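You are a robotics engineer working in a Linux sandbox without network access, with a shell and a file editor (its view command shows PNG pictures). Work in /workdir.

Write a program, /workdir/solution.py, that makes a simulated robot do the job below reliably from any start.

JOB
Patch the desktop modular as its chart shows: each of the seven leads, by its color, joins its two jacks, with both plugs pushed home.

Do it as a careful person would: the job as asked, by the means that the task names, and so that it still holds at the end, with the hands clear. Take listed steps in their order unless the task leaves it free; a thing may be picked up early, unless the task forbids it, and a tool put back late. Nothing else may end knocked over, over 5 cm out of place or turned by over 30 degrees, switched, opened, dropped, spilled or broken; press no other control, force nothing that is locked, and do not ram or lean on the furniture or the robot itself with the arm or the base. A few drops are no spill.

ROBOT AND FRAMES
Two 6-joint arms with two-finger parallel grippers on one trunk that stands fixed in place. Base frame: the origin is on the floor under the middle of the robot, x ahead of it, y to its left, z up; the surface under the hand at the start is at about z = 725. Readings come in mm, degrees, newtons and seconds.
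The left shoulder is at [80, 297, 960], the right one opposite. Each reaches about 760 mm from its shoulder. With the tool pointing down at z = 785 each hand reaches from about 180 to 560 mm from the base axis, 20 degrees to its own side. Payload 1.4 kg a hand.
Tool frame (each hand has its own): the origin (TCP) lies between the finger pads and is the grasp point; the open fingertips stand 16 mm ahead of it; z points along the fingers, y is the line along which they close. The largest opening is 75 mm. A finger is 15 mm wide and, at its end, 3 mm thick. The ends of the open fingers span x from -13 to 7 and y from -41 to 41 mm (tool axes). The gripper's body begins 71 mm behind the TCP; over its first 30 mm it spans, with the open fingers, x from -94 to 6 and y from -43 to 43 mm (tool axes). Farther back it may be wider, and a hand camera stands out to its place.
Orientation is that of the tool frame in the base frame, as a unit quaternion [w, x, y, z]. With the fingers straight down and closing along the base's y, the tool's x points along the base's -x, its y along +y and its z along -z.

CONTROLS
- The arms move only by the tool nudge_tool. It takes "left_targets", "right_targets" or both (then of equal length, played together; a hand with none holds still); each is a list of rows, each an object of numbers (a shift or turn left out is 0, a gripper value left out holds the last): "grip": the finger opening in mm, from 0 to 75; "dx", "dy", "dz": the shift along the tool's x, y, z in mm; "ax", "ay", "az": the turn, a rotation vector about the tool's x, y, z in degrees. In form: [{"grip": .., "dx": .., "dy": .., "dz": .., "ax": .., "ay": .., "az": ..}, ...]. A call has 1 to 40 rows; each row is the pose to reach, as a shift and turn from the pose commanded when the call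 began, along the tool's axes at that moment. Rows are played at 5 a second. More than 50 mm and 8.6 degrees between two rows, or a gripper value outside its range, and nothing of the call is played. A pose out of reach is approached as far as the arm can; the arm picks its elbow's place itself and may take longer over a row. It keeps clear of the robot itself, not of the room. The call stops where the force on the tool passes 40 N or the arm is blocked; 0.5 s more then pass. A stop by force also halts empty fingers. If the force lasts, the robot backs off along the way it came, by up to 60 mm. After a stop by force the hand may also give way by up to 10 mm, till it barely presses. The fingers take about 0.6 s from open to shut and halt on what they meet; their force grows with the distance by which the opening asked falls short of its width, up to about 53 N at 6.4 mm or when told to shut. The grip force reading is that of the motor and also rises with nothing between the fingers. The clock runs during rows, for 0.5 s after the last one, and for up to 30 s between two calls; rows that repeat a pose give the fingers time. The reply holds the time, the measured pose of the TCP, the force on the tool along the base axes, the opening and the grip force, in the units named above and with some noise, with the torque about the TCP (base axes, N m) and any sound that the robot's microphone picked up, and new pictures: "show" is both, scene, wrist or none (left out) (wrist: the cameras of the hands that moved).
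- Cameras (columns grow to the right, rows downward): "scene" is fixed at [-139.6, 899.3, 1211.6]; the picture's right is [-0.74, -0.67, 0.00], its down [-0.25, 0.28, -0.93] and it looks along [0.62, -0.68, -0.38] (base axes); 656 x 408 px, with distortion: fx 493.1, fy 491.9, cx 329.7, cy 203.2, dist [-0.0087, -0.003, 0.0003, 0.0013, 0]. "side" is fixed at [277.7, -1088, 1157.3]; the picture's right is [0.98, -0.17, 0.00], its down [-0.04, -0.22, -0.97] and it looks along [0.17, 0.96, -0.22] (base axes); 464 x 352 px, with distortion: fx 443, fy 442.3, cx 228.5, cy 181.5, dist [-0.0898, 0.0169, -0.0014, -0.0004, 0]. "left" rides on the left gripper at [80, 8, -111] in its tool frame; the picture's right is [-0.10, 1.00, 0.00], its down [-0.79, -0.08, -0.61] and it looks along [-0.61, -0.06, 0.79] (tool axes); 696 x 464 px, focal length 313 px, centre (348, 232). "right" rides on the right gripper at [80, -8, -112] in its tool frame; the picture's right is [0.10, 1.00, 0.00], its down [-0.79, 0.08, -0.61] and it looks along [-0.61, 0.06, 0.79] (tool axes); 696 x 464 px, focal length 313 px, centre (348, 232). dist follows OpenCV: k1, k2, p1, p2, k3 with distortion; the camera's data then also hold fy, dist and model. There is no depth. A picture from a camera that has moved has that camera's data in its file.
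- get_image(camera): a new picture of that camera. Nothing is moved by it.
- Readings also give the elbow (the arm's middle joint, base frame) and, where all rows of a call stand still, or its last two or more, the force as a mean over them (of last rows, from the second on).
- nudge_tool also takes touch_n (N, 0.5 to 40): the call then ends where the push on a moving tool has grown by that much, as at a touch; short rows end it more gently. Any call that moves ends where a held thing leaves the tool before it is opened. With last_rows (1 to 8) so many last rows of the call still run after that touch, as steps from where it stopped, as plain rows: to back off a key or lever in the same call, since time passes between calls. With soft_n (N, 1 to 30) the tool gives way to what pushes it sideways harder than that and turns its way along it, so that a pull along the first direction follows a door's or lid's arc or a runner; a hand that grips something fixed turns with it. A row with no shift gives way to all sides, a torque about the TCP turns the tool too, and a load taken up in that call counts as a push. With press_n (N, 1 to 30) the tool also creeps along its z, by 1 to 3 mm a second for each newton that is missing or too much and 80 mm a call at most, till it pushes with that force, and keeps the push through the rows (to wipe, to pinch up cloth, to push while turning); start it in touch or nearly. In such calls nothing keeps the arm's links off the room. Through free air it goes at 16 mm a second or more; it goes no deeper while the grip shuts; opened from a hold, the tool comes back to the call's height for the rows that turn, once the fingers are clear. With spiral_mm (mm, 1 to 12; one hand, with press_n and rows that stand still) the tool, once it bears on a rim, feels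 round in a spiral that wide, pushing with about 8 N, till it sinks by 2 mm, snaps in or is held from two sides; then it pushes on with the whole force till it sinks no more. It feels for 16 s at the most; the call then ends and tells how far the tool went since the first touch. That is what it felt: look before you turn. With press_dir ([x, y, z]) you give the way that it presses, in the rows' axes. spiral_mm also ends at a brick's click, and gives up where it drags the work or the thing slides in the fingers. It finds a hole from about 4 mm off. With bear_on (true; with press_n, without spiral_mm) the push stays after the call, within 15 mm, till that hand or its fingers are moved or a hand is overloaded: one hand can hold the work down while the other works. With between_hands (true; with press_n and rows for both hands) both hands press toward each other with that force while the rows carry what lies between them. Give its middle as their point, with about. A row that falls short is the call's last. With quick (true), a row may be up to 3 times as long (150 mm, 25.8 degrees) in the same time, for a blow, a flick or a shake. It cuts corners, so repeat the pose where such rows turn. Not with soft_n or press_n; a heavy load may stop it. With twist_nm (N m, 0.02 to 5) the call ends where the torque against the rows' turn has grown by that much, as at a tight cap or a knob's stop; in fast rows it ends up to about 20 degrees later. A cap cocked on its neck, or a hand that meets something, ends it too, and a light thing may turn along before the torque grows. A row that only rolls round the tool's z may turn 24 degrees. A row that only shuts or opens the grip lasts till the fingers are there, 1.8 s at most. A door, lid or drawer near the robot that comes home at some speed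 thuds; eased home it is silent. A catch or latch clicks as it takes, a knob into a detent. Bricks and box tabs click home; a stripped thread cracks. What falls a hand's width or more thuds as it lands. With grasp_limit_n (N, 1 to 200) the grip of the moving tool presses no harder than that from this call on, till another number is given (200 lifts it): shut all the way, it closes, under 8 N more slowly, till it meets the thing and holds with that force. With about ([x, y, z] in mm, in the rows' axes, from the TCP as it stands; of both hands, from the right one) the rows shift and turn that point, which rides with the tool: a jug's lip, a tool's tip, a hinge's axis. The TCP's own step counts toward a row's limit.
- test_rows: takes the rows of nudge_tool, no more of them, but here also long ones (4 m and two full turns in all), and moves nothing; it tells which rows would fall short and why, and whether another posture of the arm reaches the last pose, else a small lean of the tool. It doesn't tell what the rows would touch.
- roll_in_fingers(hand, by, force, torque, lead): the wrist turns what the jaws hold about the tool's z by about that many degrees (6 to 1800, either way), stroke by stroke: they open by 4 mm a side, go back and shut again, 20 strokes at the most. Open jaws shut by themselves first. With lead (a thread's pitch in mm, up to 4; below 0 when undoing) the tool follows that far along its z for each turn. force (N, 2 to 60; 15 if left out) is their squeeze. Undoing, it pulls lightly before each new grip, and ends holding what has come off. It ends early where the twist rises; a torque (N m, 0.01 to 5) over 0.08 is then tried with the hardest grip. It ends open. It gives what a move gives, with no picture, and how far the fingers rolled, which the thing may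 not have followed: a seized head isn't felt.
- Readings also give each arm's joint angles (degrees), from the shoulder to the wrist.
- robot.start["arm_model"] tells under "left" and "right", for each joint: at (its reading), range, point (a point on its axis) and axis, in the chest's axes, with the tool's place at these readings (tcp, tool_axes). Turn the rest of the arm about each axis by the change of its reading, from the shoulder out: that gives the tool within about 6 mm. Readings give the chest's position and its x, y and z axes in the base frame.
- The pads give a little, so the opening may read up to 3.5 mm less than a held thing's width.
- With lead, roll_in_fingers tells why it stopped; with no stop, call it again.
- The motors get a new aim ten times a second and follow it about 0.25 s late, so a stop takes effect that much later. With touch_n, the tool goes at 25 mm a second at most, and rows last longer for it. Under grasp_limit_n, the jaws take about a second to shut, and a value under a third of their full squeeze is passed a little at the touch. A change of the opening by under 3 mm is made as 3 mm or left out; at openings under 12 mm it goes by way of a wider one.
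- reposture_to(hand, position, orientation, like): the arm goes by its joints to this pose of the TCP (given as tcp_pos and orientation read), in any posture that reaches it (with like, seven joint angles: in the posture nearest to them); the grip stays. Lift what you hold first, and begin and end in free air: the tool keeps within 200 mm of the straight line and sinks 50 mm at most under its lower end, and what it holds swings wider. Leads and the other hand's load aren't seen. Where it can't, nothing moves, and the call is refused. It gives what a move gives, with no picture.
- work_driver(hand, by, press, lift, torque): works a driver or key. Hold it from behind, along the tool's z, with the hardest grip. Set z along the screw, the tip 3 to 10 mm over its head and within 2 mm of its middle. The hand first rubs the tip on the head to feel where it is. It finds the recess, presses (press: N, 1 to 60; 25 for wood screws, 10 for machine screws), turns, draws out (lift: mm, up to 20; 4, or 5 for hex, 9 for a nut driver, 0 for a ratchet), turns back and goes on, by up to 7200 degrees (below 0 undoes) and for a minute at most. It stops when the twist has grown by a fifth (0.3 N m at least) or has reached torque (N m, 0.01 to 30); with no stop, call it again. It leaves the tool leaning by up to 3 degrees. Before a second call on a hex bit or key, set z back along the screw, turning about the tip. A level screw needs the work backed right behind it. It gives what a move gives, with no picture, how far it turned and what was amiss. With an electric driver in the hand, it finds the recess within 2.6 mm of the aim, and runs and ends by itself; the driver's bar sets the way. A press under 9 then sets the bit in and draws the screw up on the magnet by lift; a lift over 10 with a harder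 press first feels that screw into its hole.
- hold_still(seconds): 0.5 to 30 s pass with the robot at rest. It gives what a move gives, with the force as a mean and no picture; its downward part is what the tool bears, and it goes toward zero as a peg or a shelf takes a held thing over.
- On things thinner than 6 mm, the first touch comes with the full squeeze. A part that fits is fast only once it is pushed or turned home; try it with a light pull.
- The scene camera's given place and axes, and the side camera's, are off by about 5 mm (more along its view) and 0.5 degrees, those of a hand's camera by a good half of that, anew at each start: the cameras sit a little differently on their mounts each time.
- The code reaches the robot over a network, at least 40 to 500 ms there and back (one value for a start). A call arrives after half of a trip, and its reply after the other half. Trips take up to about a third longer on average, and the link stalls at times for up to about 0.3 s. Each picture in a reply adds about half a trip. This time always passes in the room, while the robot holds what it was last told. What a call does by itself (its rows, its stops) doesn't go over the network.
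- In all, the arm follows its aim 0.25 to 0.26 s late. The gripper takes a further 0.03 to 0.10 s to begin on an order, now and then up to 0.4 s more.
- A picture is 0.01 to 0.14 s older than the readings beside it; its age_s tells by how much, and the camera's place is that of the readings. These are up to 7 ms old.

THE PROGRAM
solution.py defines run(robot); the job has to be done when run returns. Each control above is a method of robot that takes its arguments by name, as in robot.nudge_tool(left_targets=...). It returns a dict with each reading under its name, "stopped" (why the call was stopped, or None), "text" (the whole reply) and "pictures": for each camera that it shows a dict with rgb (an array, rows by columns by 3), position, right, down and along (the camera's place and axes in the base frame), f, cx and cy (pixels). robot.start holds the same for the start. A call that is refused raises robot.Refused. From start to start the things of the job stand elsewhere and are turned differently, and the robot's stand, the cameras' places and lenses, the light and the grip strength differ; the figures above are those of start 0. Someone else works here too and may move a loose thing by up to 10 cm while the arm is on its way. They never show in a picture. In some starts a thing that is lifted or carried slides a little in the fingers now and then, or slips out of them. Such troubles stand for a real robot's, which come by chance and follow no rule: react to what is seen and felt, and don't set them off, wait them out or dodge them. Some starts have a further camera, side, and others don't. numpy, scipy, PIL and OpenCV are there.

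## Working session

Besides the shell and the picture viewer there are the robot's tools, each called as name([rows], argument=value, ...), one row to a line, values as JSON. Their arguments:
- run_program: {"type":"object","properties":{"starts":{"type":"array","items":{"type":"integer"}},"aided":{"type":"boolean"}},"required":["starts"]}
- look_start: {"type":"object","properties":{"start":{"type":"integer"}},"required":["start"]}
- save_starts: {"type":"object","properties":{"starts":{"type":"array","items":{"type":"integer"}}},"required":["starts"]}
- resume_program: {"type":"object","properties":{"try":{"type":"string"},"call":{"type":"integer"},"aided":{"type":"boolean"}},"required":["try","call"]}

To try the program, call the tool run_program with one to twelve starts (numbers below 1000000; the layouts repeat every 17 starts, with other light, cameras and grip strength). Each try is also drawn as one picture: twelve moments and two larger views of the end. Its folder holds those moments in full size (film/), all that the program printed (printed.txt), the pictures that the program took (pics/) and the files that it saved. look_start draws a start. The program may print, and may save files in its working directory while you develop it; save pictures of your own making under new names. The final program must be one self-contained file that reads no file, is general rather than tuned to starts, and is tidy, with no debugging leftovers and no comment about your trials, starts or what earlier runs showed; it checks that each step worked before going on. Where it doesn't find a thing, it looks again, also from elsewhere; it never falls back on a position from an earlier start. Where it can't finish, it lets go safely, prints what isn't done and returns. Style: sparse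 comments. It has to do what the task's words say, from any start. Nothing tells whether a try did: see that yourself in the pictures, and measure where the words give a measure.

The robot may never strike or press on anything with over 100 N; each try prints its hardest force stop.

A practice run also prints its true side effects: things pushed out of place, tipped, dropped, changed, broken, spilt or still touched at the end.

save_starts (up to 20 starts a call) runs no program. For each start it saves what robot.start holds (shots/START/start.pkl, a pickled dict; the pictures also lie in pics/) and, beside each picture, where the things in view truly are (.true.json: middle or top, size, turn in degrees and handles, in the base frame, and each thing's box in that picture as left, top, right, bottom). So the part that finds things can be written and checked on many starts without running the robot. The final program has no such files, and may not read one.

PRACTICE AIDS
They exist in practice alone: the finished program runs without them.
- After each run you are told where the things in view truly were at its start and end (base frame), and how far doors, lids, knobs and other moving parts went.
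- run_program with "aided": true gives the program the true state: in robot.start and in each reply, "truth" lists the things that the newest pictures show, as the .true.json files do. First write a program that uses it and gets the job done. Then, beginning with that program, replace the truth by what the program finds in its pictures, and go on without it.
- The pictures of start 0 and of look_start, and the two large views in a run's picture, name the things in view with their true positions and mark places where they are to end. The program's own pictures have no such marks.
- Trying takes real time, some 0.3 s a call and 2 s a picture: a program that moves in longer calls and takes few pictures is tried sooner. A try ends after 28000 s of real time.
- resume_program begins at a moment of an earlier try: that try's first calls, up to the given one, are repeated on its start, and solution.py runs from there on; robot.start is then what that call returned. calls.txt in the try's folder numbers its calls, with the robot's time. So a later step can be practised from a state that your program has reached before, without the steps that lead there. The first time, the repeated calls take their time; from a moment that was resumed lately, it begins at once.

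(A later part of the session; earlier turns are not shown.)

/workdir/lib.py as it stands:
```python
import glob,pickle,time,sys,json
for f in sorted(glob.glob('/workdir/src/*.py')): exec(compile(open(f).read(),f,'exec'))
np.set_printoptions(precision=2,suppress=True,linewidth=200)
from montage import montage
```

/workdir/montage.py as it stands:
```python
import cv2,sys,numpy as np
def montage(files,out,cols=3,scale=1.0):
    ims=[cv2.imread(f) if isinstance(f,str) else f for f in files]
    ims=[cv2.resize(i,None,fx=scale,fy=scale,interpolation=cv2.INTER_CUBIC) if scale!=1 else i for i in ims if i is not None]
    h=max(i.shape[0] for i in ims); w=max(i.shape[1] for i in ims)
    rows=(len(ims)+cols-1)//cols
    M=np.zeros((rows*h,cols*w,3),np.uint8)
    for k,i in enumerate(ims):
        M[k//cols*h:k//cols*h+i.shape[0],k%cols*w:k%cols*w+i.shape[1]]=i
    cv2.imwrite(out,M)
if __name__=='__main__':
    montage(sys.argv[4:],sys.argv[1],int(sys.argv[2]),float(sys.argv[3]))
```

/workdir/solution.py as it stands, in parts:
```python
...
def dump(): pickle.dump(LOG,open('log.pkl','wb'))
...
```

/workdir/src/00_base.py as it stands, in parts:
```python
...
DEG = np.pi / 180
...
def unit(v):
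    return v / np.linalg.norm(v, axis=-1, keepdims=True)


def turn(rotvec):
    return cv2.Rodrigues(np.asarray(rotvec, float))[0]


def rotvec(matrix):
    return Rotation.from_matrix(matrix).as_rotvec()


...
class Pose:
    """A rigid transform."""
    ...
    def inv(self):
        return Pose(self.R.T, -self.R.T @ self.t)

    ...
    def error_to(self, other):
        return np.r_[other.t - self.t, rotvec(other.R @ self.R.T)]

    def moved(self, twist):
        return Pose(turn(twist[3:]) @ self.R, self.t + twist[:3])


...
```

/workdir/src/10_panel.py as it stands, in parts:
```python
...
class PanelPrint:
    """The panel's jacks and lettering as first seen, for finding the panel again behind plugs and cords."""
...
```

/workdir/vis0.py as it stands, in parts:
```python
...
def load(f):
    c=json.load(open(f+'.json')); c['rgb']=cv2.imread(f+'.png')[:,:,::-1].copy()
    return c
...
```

```bash
cd /workdir; cat > src/05_kin.py <<'E'
class Chain:
    """Kinematics of one arm."""

    JOINTS = [0, 1, 3, 4, 5, 6]

    def __init__(self, model, chest):
        self.zero = np.array(model["at"])[self.JOINTS] * DEG
        self.limits = np.array(model["range"])[self.JOINTS] * DEG
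        self.points = chest(np.array(model["point"])[self.JOINTS])
        self.axes = unit(np.array(model["axis"])[self.JOINTS]) @ chest.R.T
        self.tool = chest @ Pose(Rotation.from_matrix(np.array(model["tool_axes"]).T).as_matrix(), model["tcp"])

    def forward(self, q):
        """The tool's pose and its Jacobian."""
        link, points, axes = Pose(), [], []
        for point, axis, angle in zip(self.points, self.axes, q - self.zero):
            points.append(link(point))
            axes.append(link.R @ axis)
            R = turn(axis * angle)
            link = link @ Pose(R, point - R @ point)
        tool = link @ self.tool
        return tool, np.hstack([np.cross(axes, tool.t - points), axes]).T

    def inverse(self, goal, q):
        """Joint angles nearest to the goal, and the miss that remains."""
        weight = np.repeat([1.0, 200.0], 3)
        for _ in range(40):
            tool, jacobian = self.forward(q)
            miss, jacobian = tool.error_to(goal) * weight, jacobian * weight[:, None]
            if np.linalg.norm(miss) < 0.005:
                break
            step = np.linalg.solve(jacobian.T @ jacobian + 25 * np.eye(6), jacobian.T @ miss)
            q = np.clip(q + step * min(1, 0.3 / np.abs(step).max()), *self.limits.T)
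        return q, np.linalg.norm(miss)


E
cat > t3.py <<'E'
from lib import *
D=pickle.load(open('cal.pkl','rb'))
def qR(q): return Rotation.from_quat([q[1],q[2],q[3],q[0]]).as_matrix()
for s,rec in D.items():
    st=pickle.load(open(f'shots/{s}/start.pkl','rb'))
    C={a:Chain(st['arm_model'][a],Pose(np.array(st['chest axes']).T,st['chest position'])) for a in('left','right')}
    O=[]
    for side,tag,qj,tp,qo,Rr,tr,Rt,tt,P,U in rec:
        if len(P)<12: continue
        T=Pose(qR(qo),tp); q,_=C[side].inverse(T,np.array(qj)[Chain.JOINTS]*DEG)
        O.append((side,tag,q,T.inv()@Pose(Rr,tr),Pose(Rt,tt)))
    def parts(x,side):
        k=3 if side=='left' else 15
        return x[k:k+6]*DEG, np.r_[x[k+6:k+9],x[k+9:k+12]*DEG]
    def per(x):
        W=Pose(turn(Z*x[2]*DEG),[x[0],x[1],PANEL_Z+x[27]]); out=[]
        for side,tag,q,M,cam in O:
            dq,m=parts(x,side)
            tool=W@cam@M.moved(m).inv(); T,J=C[side].forward(q+dq)
            e=T.error_to(tool); out.append((np.linalg.solve(J,e)/DEG,e))
        return out
    def res(x): return np.r_[np.concatenate([r[0]/.3 for r in per(x)]),x[3:9]/2,x[9:12]/3,x[12:15]/.3,x[15:21]/2,x[21:24]/3,x[24:27]/.3,x[27]/3]
    x=least_squares(res,np.r_[530,170,np.zeros(26)]).x
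    print(s,'panel',x[:3],x[27].round(1),'L',x[3:9],'R',x[15:21],'rms',np.sqrt(np.mean([r[0]**2 for r in per(x)],0)),np.sqrt(np.mean([r[1][:3]**2 for r in per(x)],0)))
    if s in(0,16):
        print(x[9:15],x[21:27],O[0][3].t)
        for o,r in zip(O,per(x)): print('   ',o[0][0],o[1].ljust(6),(o[2]/DEG).round(0),r[0],r[1][:3].round(1))
E
python3 t3.py
```

```text
0 panel [557.12 197.23   6.06] 4.7 L [-0.65  0.1  -0.21  2.28  0.22 -2.63] R [ 0.61 -0.63  0.73 -1.12 -0.22 -2.92] rms [0.14 0.13 0.16 0.2  0.21 0.13] [0.97 0.89 0.82]
[ 0.41 -1.31  0.04 -0.17 -0.72  0.09] [-0.86  0.68 -0.29  0.02 -0.03 -0.08] [  78.9     7.7  -111.86]
    l survey [ 31. -17. 129.  34. 109.  25.] [ 0.16 -0.16  0.31 -0.09  0.29  0.01] [-0.8  0.5 -0.8]
    l survey [ 29.  -8. 136.  16. 108.  23.] [ 0.27 -0.13  0.1  -0.02  0.27 -0.01] [-0.6 -0.5  0.3]
    l cal    [-14.   2. 124.  24.  69. -33.] [-0.06 -0.08 -0.11 -0.07  0.02 -0.05] [0.9 0.7 1.2]
    l cal    [ 45.  27.  91.  45. 120.  60.] [ 0.07  0.05  0.22 -0.14  0.12  0.04] [-0.5  0.3 -1.2]
    l near   [ 38.  46.  81.  29. 109.  35.] [ 0.04  0.27 -0.25  0.52  0.24 -0.03] [-0.9  1.1 -1.4]
    l near   [ 18.  38. 111.   5. 100.  17.] [-0.12  0.02 -0.01  0.04  0.16 -0.11] [ 0.2  1.4 -0.1]
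    l near   [-11.  29. 115.   8.  86.  -8.] [-0.08  0.02  0.01 -0.09 -0.11  0.04] [ 0.1  0.2 -0.1]
    l top    [-18.  38.  79.  62.  89. -17.] [ 0.02 -0.03 -0.2  -0.19 -0.51 -0.02] [ 2.3 -0.9  0.6]
    l hover  [ -5.  23. 126.   3.  88.  -4.] [-0.32 -0.09  0.04  0.07 -0.12 -0.19] [-0.5  1.8  0.3]
    l hover  [-37.  34. 103.  17.  74. -32.] [-0.01  0.14 -0.13  0.03 -0.36  0.26] [ 0.8 -0.8 -0.3]
    r survey [ 47.   9. 119.  16. 106.  21.] [-0.02  0.15 -0.17  0.16  0.11 -0.18] [ 0.5 -0.4 -0.3]
    r cal    [ 13.   3. 125.  19.  79. -17.] [-0.05 -0.06 -0.   -0.25  0.04 -0.03] [ 1.2 -0.2  0.8]
    r near   [ 42.  41.  85.  29. 109.  37.] [-0.07  0.14  0.21 -0.35 -0.02 -0.18] [ 0.3 -0.7 -1.9]
    r top    [23. 46. 64. 68. 91. 24.] [ 0.02 -0.05 -0.06 -0.02  0.09  0.2 ] [0.4 0.3 0.6]
    r hover  [ 20.  29. 116.   8.  99.  18.] [ 0.26 -0.21  0.17  0.21 -0.06  0.23] [-2.   1.6  0.4]
    r hover  [ 29.  31. 109.  12. 103.  25.] [-0.13  0.02 -0.14  0.23 -0.18 -0.11] [ 0.2 -0.5  0.2]
1 panel [509.58 153.53 -11.54] 1.0 L [ 3.89  0.1   0.13 -2.57 -0.1   3.27] R [-0.94 -0.11 -0.03  1.98  1.07  4.87] rms [0.19 0.23 0.25 0.21 0.15 0.19] [1.38 0.89 0.72]
2 panel [539.53 125.78   5.69] 5.2 L [ 0.32 -0.32  0.43  1.96 -1.27 -0.17] R [-0.29 -0.24  0.56  3.14  2.53  3.41] rms [0.12 0.11 0.11 0.18 0.18 0.12] [0.67 0.95 0.64]
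3 panel [485.17 268.29   2.55] 6.4 L [-1.36 -0.06 -0.17  3.5  -2.8   1.02] R [ 0.64 -0.24  0.54  0.34  1.41 -0.23] rms [0.12 0.2  0.17 0.19 0.22 0.19] [0.7  1.01 1.33]
4 panel [519.84 193.21  -1.21] 3.6 L [-1.39 -0.01 -0.08  1.3   0.32 -2.08] R [ 1.19 -0.27  0.45 -2.99  0.2   2.61] rms [0.12 0.17 0.11 0.13 0.17 0.19] [0.68 0.81 1.12]
5 panel [489.03  88.1    2.81] 2.4 L [ 0.49  0.13  0.27  1.94  0.3  -1.31] R [-0.6  -0.45  0.91  2.25 -0.42 -2.8 ] rms [0.1  0.16 0.11 0.11 0.18 0.13] [0.76 0.89 1.  ]
7 panel [489.2   81.7    1.27] 1.7 L [-0.6   0.08  0.19  1.63  3.14 -0.42] R [ 1.23 -0.7   0.73 -2.47 -0.63 -2.79] rms [0.11 0.16 0.13 0.14 0.17 0.16] [0.86 0.93 1.12]
8 panel [541.38 230.16  -1.43] 3.3 L [ 0.21 -0.01 -0.09  0.14 -0.93 -3.73] R [-0.47 -0.26  0.38 -0.24 -0.54 -0.74] rms [0.13 0.09 0.1  0.19 0.25 0.11] [0.72 0.93 0.66]
11 panel [519.73 135.94   3.87] 1.9 L [ 0.38 -0.13  0.19 -0.87  0.65 -3.29] R [-0.49 -0.34  0.78 -1.4  -0.47 -0.13] rms [0.1  0.14 0.08 0.1  0.19 0.13] [0.48 0.84 0.98]
16 panel [496.8   62.77  -4.09] 2.5 L [-1.   -0.    0.78  2.47 -0.57 -6.34] R [ 0.71 -0.46  0.72  1.35 -0.24  0.  ] rms [0.11 0.17 0.12 0.09 0.18 0.16] [0.64 0.84 1.09]
[-0.53 -0.5  -0.63  0.18 -0.36  0.15] [ 3.36  2.32 -2.34 -0.02 -0.01 -0.05] [  80.02    8.3  -112.32]
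    l survey [ 31. -17. 129.  33. 108.  24.] [ 0.18 -0.31  0.25 -0.02  0.09  0.08] [-1.1 -0.1  0. ]
    l survey [ 43.   4. 124.  21. 115.  35.] [-0.02 -0.02  0.06  0.01  0.08 -0.16] [-0.   0.6 -0.1]
    l cal    [  5.  -8. 135.  19.  80. -16.] [ 0.15 -0.2  -0.02 -0.11  0.07  0.18] [ 0.6 -0.8  1.2]
    l cal    [ 57.  40.  69.  61. 123.  74.] [ 0.03  0.34  0.03 -0.05  0.15  0.19] [ 0.   0.2 -2.6]
    l near   [ 49.  55.  63.  41. 113.  46.] [-0.01  0.18  0.1  -0.06  0.23 -0.18] [ 0.   1.2 -1.8]
    l near   [ 33.  39. 108.   9. 107.  30.] [-0.13  0.15 -0.06 -0.05  0.01 -0.19] [ 0.5  1.  -0.7]
    l near   [  5.  22. 124.   5.  93.   5.] [-0.01 -0.08 -0.16  0.19 -0.25  0.09] [ 0.5 -0.7  0.9]
    l hover  [ 13.  17. 134.   1.  96.  11.] [-0.21 -0.06 -0.17  0.15 -0.39 -0.15] [0.8 0.  0.8]
    r survey [ 34.  -4. 131.  13.  98.  11.] [ 0.03 -0.07  0.14  0.11  0.12 -0.17] [-0.8 -0.9 -0.6]
    r cal    [ 15.  -6. 133.  19.  79. -16.] [-0.13 -0.1   0.05  0.04  0.15 -0.18] [ 0.2 -1.3  0.2]
    r near   [ 35.  23. 116.  14. 106.  31.] [-0.01  0.23 -0.02 -0.    0.04 -0.02] [-0.3 -0.4 -1.4]
    r top    [ 14.  24. 102.  53.  91.  15.] [ 0.06 -0.11 -0.16 -0.09  0.08  0.29] [1.4 0.7 1. ]
    r hover  [  6.  13. 140.  -1.  92.   5.] [ 0.13  0.09 -0.06  0.02 -0.28  0.1 ] [-0.   1.6 -0.2]
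    r hover  [ 20.  14. 137.  -0.  99.  17.] [-0.07 -0.05  0.09 -0.05 -0.11 -0.02] [-0.3 -0.2 -0.1]
```

```bash
cd /workdir
cat > e3.py <<'E'
import pickle
def qR(q): return Rotation.from_quat([q[1],q[2],q[3],q[0]]).as_matrix()
def toolR(yaw,tilt,roll=0): return Rotation.from_euler('ZYX',[yaw,-tilt,roll],degrees=True).as_matrix()@np.diag([-1.,1,-1])
def run(robot):
    st=robot.start
    C=Chain(st['arm_model']['left'],Pose(np.array(st['chest axes']).T,st['chest position']))
    LOG=[]
    def rq(o):
        return C.inverse(Pose(qR(o['left_orientation']),o['left_tcp_pos']),np.array(o['left_joint angles'])[Chain.JOINTS]*DEG)[0]
    robot.reposture_to(hand='right',position=[300,-330,980],orientation=[0,0,1,0])
    for pos in ([480,200,880],[400,480,830]):
        G=Pose(toolR(0,30),pos); x=Rotation.from_matrix(G.R).as_quat()
        o=robot.reposture_to(hand='left',position=pos,orientation=[x[3],x[0],x[1],x[2]])
        c0=C.inverse(G,rq(o))[0]; cmd=[G]
        LOG.append(('rep',c0,rq(o),o['clock'],o['left_contact_force'],o['left_moment']))
        def play(cs,tag,**kw):
            rows=[]
            for c in cs:
                T=C.forward(c)[0]; d=cmd[0].inv()@T
                rows.append(dict(zip(('dx','dy','dz','ax','ay','az'),map(float,np.r_[d.t,rotvec(d.R)/DEG]))))
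            o=robot.nudge_tool(left_targets=rows,**kw); cmd[0]=T
            LOG.append((tag,cs[-1],rq(o),o['clock'],o['left_contact_force'],o['left_moment']))
        for k in range(3): play([c0]*3,'hold')
        sc=np.array([.4,1,1,1,1,1])
        for a in list(np.arange(.3,2.5,.3))+list(np.arange(2.1,-2.5,-.3))+list(np.arange(-2.1,.1,.3)):
            play([c0+a*sc*DEG],'ramp')
        rng=np.random.default_rng(1)
        w=np.array([.35,1.1,1.0,1.1,1.0,1.0])*np.array([1,1,1,-1,1,1])*DEG
        for rep,hi,lo,n in((1,2.0,.4,12),(2,1.5,.4,8),(2,1.2,.3,6),(1,1.4,.4,8)):
            for k in range(4):
                c=c0+rng.normal(size=6)*.4*DEG
                play([c+w*a*(-1)**i for i,a in enumerate(np.linspace(hi,lo,n)) for _ in range(rep)]+[c],'dith%d_%.1f'%(rep,hi))
    pickle.dump(LOG,open('log.pkl','wb'))
E
cat src/00_base.py src/05_kin.py e3.py > solution.py
```

```text
(no output)
```

run_program(starts=[0,7])

```text
start 0: the program ran to its end; ended at 175 s after 105 calls; force stops 0; side effects: none; picture: runs/004_start0/film.png
truly, at the start (base frame, mm): red synth lead middle [333.0, 568.0, 740.0]; red synth plug middle [457.0, 582.0, 744.0], turned -92.0 degrees; red synth plug middle [456.0, 545.0, 744.0], turned -92.0 degrees; orange synth lead middle [326.0, 346.0, 740.0]; orange synth plug middle [450.0, 360.0, 744.0], turned -92.0 degrees; orange synth plug middle [449.0, 324.0, 744.0], turned -92.0 degrees; yellow synth lead middle [338.0, -194.0, 740.0]; yellow synth plug middle [462.0, -176.0, 744.0], turned -90.0 degrees; yellow synth plug middle [462.0, -213.0, 744.0], turned -90.0 degrees; green synth lead middle [328.0, 420.0, 740.0]; green synth plug middle [452.0, 434.0, 744.0], turned -92.0 degrees; green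 synth plug middle [451.0, 397.0, 744.0], turned -92.0 degrees; blue synth lead middle [330.0, 493.0, 740.0]; blue synth plug middle [455.0, 508.0, 744.0], turned -92.0 degrees; blue synth plug middle [453.0, 471.0, 744.0], turned -92.0 degrees; purple synth lead middle [338.0, -46.0, 740.0]
truly, at the end (base frame, mm): red synth lead middle [333.0, 568.0, 740.0]; red synth plug middle [457.0, 582.0, 744.0], turned -92.0 degrees; red synth plug middle [456.0, 545.0, 744.0], turned -92.0 degrees; orange synth lead middle [326.0, 346.0, 740.0]; orange synth plug middle [450.0, 360.0, 744.0], turned -92.0 degrees; orange synth plug middle [449.0, 324.0, 744.0], turned -92.0 degrees; yellow synth lead middle [338.0, -194.0, 740.0]; yellow synth plug middle [462.0, -176.0, 744.0], turned -90.0 degrees; yellow synth plug middle [462.0, -213.0, 744.0], turned -90.0 degrees; green synth lead middle [328.0, 420.0, 740.0]; green synth plug middle [452.0, 434.0, 744.0], turned -92.0 degrees; green synth plug middle [451.0, 397.0, 744.0], turned -92.0 degrees; blue synth lead middle [330.0, 493.0, 740.0]; blue synth plug middle [455.0, 508.0, 744.0], turned -92.0 degrees; blue synth plug middle [453.0, 471.0, 744.0], turned -92.0 degrees; purple synth lead middle [338.0, -46.0, 740.0]

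start 7: the program ran to its end; ended at 167 s after 105 calls; force stops 0; side effects: none; picture: runs/004_start7/film.png
truly, at the start (base frame, mm): red synth lead middle [274.0, 465.0, 740.0]; red synth plug middle [398.0, 481.0, 744.0], turned -91.0 degrees; red synth plug middle [397.0, 444.0, 744.0], turned -91.0 degrees; orange synth lead middle [270.0, 243.0, 740.0]; orange synth plug middle [394.0, 259.0, 744.0], turned -91.0 degrees; orange synth plug middle [394.0, 223.0, 744.0], turned -91.0 degrees; yellow synth lead middle [288.0, -294.0, 740.0]; yellow synth plug middle [412.0, -276.0, 744.0], turned -90.0 degrees; yellow synth plug middle [412.0, -313.0, 744.0], turned -90.0 degrees; green synth lead middle [271.0, 317.0, 740.0]; green synth plug middle [396.0, 333.0, 744.0], turned -91.0 degrees; green synth plug middle [395.0, 296.0, 744.0], turned -91.0 degrees; blue synth lead middle [273.0, 391.0, 740.0]; blue synth plug middle [397.0, 408.0, 744.0], turned -91.0 degrees; blue synth plug middle [396.0, 370.0, 744.0], turned -91.0 degrees; purple synth lead middle [288.0, -146.0, 740.0]
truly, at the end (base frame, mm): red synth lead middle [274.0, 465.0, 740.0]; red synth plug middle [398.0, 481.0, 744.0], turned -91.0 degrees; red synth plug middle [397.0, 444.0, 744.0], turned -91.0 degrees; orange synth lead middle [270.0, 243.0, 740.0]; orange synth plug middle [394.0, 259.0, 744.0], turned -91.0 degrees; orange synth plug middle [394.0, 223.0, 744.0], turned -91.0 degrees; yellow synth lead middle [288.0, -294.0, 740.0]; yellow synth plug middle [412.0, -276.0, 744.0], turned -90.0 degrees; yellow synth plug middle [412.0, -313.0, 744.0], turned -90.0 degrees; green synth lead middle [271.0, 317.0, 740.0]; green synth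 plug middle [396.0, 333.0, 744.0], turned -91.0 degrees; green synth plug middle [395.0, 296.0, 744.0], turned -91.0 degrees; blue synth lead middle [273.0, 391.0, 740.0]; blue synth plug middle [397.0, 408.0, 744.0], turned -91.0 degrees; blue synth plug middle [396.0, 370.0, 744.0], turned -91.0 degrees; purple synth lead middle [288.0, -146.0, 740.0]
```

```bash
cd /workdir; python3 - <<'E'
from lib import *
L=pickle.load(open(sorted(glob.glob('runs/*start0'))[-1]+'/log.pkl','rb'))
c0=L[0][1]
for l in L[:52]: print(l[0],'%.1f'%l[3],'%.1f'%((l[1]-c0)[1]/DEG),(l[2]-c0)/DEG,'c-q',(l[1]-l[2])/DEG)
E
```

```text
rep 2.7 0.0 [-0.33 -0.33 -0.47  4.43 -1.61 -0.89] c-q [ 0.33  0.33  0.47 -4.43  1.61  0.89]
hold 4.0 0.0 [-0.26 -0.34 -0.52  0.77 -0.8  -0.53] c-q [ 0.26  0.34  0.52 -0.77  0.8   0.53]
hold 5.3 0.0 [-0.26 -0.35 -0.46  0.73 -0.8  -0.53] c-q [ 0.26  0.35  0.46 -0.73  0.8   0.53]
hold 6.6 0.0 [-0.26 -0.36 -0.42  0.7  -0.8  -0.53] c-q [ 0.26  0.36  0.42 -0.7   0.8   0.53]
ramp 7.5 0.3 [-0.25 -0.35 -0.39  0.69 -0.63 -0.32] c-q [ 0.37  0.65  0.69 -0.39  0.93  0.62]
ramp 8.3 0.6 [-0.16 -0.25 -0.38  0.76 -0.37 -0.17] c-q [ 0.4   0.85  0.98 -0.16  0.97  0.77]
ramp 9.2 0.9 [-0.03 -0.29  0.04  0.65  0.18  0.19] c-q [0.39 1.19 0.86 0.25 0.72 0.71]
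ramp 10.1 1.2 [ 0.17 -0.04  0.22  0.8   0.58  0.69] c-q [0.31 1.24 0.98 0.4  0.62 0.51]
ramp 11.0 1.5 [0.28 0.52 0.42 0.79 0.68 0.83] c-q [0.32 0.98 1.08 0.71 0.82 0.67]
ramp 12.1 1.8 [0.46 0.62 1.26 0.82 1.07 1.34] c-q [0.26 1.18 0.54 0.98 0.73 0.46]
ramp 12.9 2.1 [0.47 0.78 1.72 0.85 1.23 1.24] c-q [0.37 1.32 0.38 1.25 0.87 0.86]
ramp 13.8 2.4 [0.59 1.09 1.99 1.36 1.59 1.84] c-q [0.37 1.31 0.41 1.04 0.81 0.56]
ramp 14.7 2.1 [0.55 1.03 2.21 1.44 1.62 1.81] c-q [ 0.29  1.07 -0.11  0.66  0.48  0.29]
ramp 15.6 1.8 [0.55 1.04 2.17 1.47 1.62 1.81] c-q [ 0.17  0.76 -0.37  0.33  0.18 -0.01]
ramp 16.5 1.5 [0.49 1.06 2.13 1.49 1.6  1.76] c-q [ 0.11  0.44 -0.63  0.01 -0.1  -0.26]
ramp 17.3 1.2 [0.48 1.09 1.97 1.6  1.59 1.74] c-q [ 0.    0.11 -0.77 -0.4  -0.39 -0.54]
ramp 18.2 0.9 [0.33 0.98 1.84 1.44 1.37 1.49] c-q [ 0.03 -0.08 -0.94 -0.54 -0.47 -0.59]
ramp 19.1 0.6 [0.32 1.07 1.57 1.7  1.29 1.27] c-q [-0.08 -0.47 -0.97 -1.1  -0.69 -0.67]
ramp 20.0 0.3 [0.24 0.98 1.51 1.06 1.05 0.95] c-q [-0.12 -0.68 -1.21 -0.76 -0.75 -0.65]
ramp 20.9 0.0 [0.18 0.97 1.44 0.83 0.82 0.68] c-q [-0.18 -0.97 -1.44 -0.83 -0.82 -0.68]
ramp 21.8 -0.3 [0.2  1.   0.55 0.98 0.45 0.38] c-q [-0.32 -1.3  -0.85 -1.28 -0.75 -0.68]
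ramp 22.7 -0.6 [0.16 0.95 0.63 0.33 0.33 0.22] c-q [-0.4  -1.55 -1.23 -0.93 -0.93 -0.82]
ramp 23.6 -0.9 [ 0.02  0.52  0.51 -0.01 -0.23 -0.33] c-q [-0.38 -1.42 -1.41 -0.89 -0.67 -0.57]
ramp 24.5 -1.2 [-0.01  0.41  0.14 -0.18 -0.44 -0.35] c-q [-0.47 -1.61 -1.34 -1.02 -0.76 -0.85]
ramp 25.4 -1.5 [-0.32  0.26 -0.26 -0.48 -0.92 -0.82] c-q [-0.28 -1.76 -1.24 -1.02 -0.58 -0.68]
ramp 26.2 -1.8 [-0.37 -0.11 -0.52 -0.97 -1.04 -0.91] c-q [-0.35 -1.69 -1.28 -0.83 -0.76 -0.89]
ramp 27.1 -2.1 [-0.33 -0.51 -0.81 -1.3  -1.16 -1.38] c-q [-0.51 -1.59 -1.29 -0.8  -0.94 -0.72]
ramp 28.0 -2.4 [-0.58 -0.69 -1.11 -1.58 -1.91 -1.81] c-q [-0.38 -1.71 -1.29 -0.82 -0.49 -0.59]
ramp 28.9 -2.1 [-0.55 -0.9  -1.   -1.82 -1.82 -1.82] c-q [-0.29 -1.2  -1.1  -0.28 -0.28 -0.28]
ramp 29.8 -1.8 [-0.53 -0.9  -1.   -1.82 -1.81 -1.81] c-q [-0.19 -0.9  -0.8   0.02  0.01  0.01]
ramp 30.8 -1.5 [-0.36 -0.89 -0.95 -1.84 -1.58 -1.58] c-q [-0.24 -0.61 -0.55  0.34  0.08  0.08]
ramp 31.7 -1.2 [-0.4  -0.89 -0.9  -1.89 -1.6  -1.62] c-q [-0.08 -0.31 -0.3   0.69  0.4   0.42]
ramp 32.6 -0.9 [-0.34 -0.93 -0.85 -1.8  -1.59 -1.56] c-q [-0.02  0.03 -0.05  0.9   0.69  0.66]
ramp 33.5 -0.6 [-0.35 -0.76 -1.09 -1.34 -1.53 -1.44] c-q [0.11 0.16 0.49 0.74 0.93 0.84]
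ramp 34.4 -0.3 [-0.3  -0.76 -0.93 -1.31 -1.3  -0.97] c-q [0.18 0.46 0.63 1.01 1.   0.67]
ramp 35.2 0.0 [-0.14 -0.83 -0.82 -1.17 -0.96 -0.66] c-q [0.14 0.83 0.82 1.17 0.96 0.66]
dith1_2.0 38.5 0.3 [-0.11  0.36  0.27 -0.89  0.07  0.1 ] c-q [ 0.24 -0.03 -0.14  0.37  0.3   0.08]
dith1_2.0 41.8 0.2 [-0.12  0.33  0.24 -0.16  0.22  0.44] c-q [-0.09 -0.09 -0.1   0.28 -0.21 -0.22]
dith1_2.0 45.1 -0.1 [-0.28  0.31 -0.11  0.19  0.2   0.06] c-q [-0.02 -0.38 -0.09  0.05 -0.18 -0.17]
dith1_2.0 48.5 -0.1 [-0.31  0.38  0.18  0.12  0.43  0.33] c-q [ 0.   -0.48 -0.18 -0.23  0.09  0.07]
dith2_1.5 52.6 -0.8 [-1.27 -0.8   0.15 -0.12 -0.04 -0.01] c-q [ 0.19  0.05 -0.22 -0.05  0.12  0.1 ]
dith2_1.5 56.7 -0.4 [ 0.81 -0.24  0.07  0.73  0.39  0.27] c-q [ 0.04 -0.2  -0.22  0.08 -0.13 -0.01]
dith2_1.5 60.8 -0.7 [-0.07 -0.35  0.76 -0.31 -0.49 -0.29] c-q [-0.14 -0.31 -0.7   0.36 -0.    0.02]
dith2_1.5 64.9 -0.4 [-0.02 -0.58  0.56 -0.15 -0.03 -0.26] c-q [-0.01  0.2  -0.6   0.19  0.05  0.06]
dith2_1.2 68.2 0.4 [ 0.1   0.56  0.39 -0.41  0.29 -0.3 ] c-q [ 0.14 -0.2  -0.26  0.08  0.    0.1 ]
dith2_1.2 71.5 -0.4 [ 0.13  0.44 -0.31  0.37 -0.4  -0.21] c-q [ 0.23 -0.86  0.68 -0.38 -0.1   0.09]
dith2_1.2 74.8 0.1 [-0.07  0.49 -0.37 -0.62  0.02 -0.34] c-q [ 0.09 -0.38 -0.02  0.17  0.06  0.16]
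dith2_1.2 78.1 0.3 [-0.03  0.57 -0.94  0.08  0.47 -0.29] c-q [ 0.12 -0.27  0.28  0.02  0.02  0.17]
dith1_1.4 80.6 0.3 [-0.2   0.61 -0.16 -0.05  0.2  -0.46] c-q [-0.13 -0.31  0.26  0.41 -0.34 -0.14]
dith1_1.4 83.1 -0.2 [-0.09  0.55  0.53 -0.13 -0.55 -0.6 ] c-q [ 0.05 -0.72 -0.22  0.21 -0.1   0.12]
dith1_1.4 85.6 0.3 [ 0.12  0.51  0.25 -0.13 -0.29 -0.12] c-q [ 0.23 -0.24 -0.51  0.13  0.46  0.3 ]
dith1_1.4 88.1 0.1 [ 0.15  0.48  0.29 -0.27  0.12 -0.56] c-q [ 0.2  -0.37 -0.33  0.16  0.3  -0.34]
```

```bash
cd /workdir
cat > t4.py <<'E'
from lib import *
def toolR(yaw,tilt,roll=0): return Rotation.from_euler('ZXY',[yaw,roll,-tilt],degrees=True).as_matrix()@np.diag([-1.,1,-1])
P={0:(557,197,6),1:(510,154,-11.5),2:(540,126,5.7),3:(485,268,2.5),4:(520,193,-1),5:(489,88,2.8),7:(489,82,1.3),8:(541,230,-1.4),11:(520,136,3.9),16:(497,63,-4)}
st=pickle.load(open(f'shots/0/start.pkl','rb'))
C={a:Chain(st['arm_model'][a],Pose(np.array(st['chest axes']).T,st['chest position'])) for a in('left','right')}
q0=np.array([0,30,100,20,90,0])*DEG
def el(a,p,yaw,tilt,roll=0):
    R=toolR(yaw,tilt,roll); q,m=C[a].inverse(Pose(R,p-R@[0,0,9]),q0)
    return '%3d'%(q[2]/DEG) if m<.5 else '  -'
for s,(x,y,yaw) in P.items():
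    W=Pose(turn(Z*yaw*DEG),[x,y,780])
    T={}
    for f in glob.glob(f'shots/{s}/pics/*.true.json'):
        for t in json.load(open(f))['things']:
            if 'plug' in t['name']: T[tuple(t['centre'])]=t
    K=sorted(T,key=lambda c:-c[1]); ye=np.array(K[-2])
    pl=[np.array(K[0])]+[ye+Y*37*k for k in(4,3,2,1,0,-1)]
    for a in C:
        print('%2d'%s,a[0],'U',*[el(a,W(JACKS[j]-X*10),yaw,32) for j in(0,1,5,6)],'L',*[el(a,W(JACKS[9+j]-X*10),yaw,32) for j in(0,4,5,6,7,8)],' red,pur,whi,yel',*[el(a,p-X*12,0,32) for p in pl])
E
python3 t4.py
```

```text
 0 l U 102 103  88  79 L 104  94  87  77  64  44  red,pur,whi,yel  98  85  73  59  36   -   -
 0 r U   -   -   -   - L   -   -   -   -  34  54  red,pur,whi,yel   -  99 106 113 118 122 125
 1 l U  98 103 103  99 L 102 107 104  99  92  83  red,pur,whi,yel 106  96  86  73  56  27   -
 1 r U   -   -   -  47 L   -   -  20  60  80  94  red,pur,whi,yel   - 110 117 124 130 134 138
 2 l U 110 108  82  70 L 111  91  80  67  47   -  red,pur,whi,yel  96  91  81  68  51   -   -
 2 r U   -   -   -  50 L   -   -  39  59  71  80  red,pur,whi,yel   -  99 107 114 120 124 128
 3 l U 111 116 117 112 L 115 121 117 112 105  97  red,pur,whi,yel  87 123 116 108  98  88  76
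 3 r U   -   -   -   - L   -   -   -   -  39  63  red,pur,whi,yel   -  80  92 102 110 118 125
 4 l U 105 108 102  95 L 108 107 102  95  86  74  red,pur,whi,yel 110  97  86  73  57  27   -
 4 r U   -   -   -   - L   -   -   -  37  62  77  red,pur,whi,yel   - 112 119 126 131 136 139
 5 l U 121 119  92  80 L 122 100  90  77  59  25  red,pur,whi,yel 118  83  69  51   -   -   -
 5 r U   -   -  68  81 L   -  60  76  88  97 104  red,pur,whi,yel   - 123 129 135 139 142 144
 7 l U 120 118  91  79 L 121  99  89  76  59  27  red,pur,whi,yel 130  62  39   -   -   -   -
 7 r U   -   -  69  83 L   -  61  77  89  99 106  red,pur,whi,yel   - 128 133 137 140 141 141
 8 l U  95  99  99  95 L  99 103 100  94  87  77  red,pur,whi,yel  68 111 104  96  87  76  62
 8 r U   -   -   -   - L   -   -   -   -  30  58  red,pur,whi,yel   -  66  79  89  98 106 112
11 l U 113 113  91  81 L 115  99  90  78  64  40  red,pur,whi,yel 118  84  71  53   -   -   -
11 r U   -   -  25  55 L   -   -  45  64  77  86  red,pur,whi,yel   - 123 129 134 139 142 144
16 l U 112 111  88  77 L 114  96  86  74  57  25  red,pur,whi,yel 127  68  49   -   -   -   -
16 r U   -   -  71  85 L   -  63  79  92 102 111  red,pur,whi,yel   - 132 137 141 144 146 146
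```

```bash
cd /workdir
python3 - <<'E'
from lib import *
ims=[]
for s in (0,1,2,3,4,5,7,8,11,16):
    L=pickle.load(open(f'runs/003_start{s}/log.pkl','rb'))
    for side,tags in(('left',(4,5,9,10)),('right',(14,16,17,18))):
        m=np.max([L[k]['o']['pictures'][side]['rgb'] for k in tags],0)
        if s in(0,1,3,16): ims.append(m[170:250,280:420,::-1].copy())
montage(ims,'v/a.png',2,5)
E
```

```text
(no output)
```

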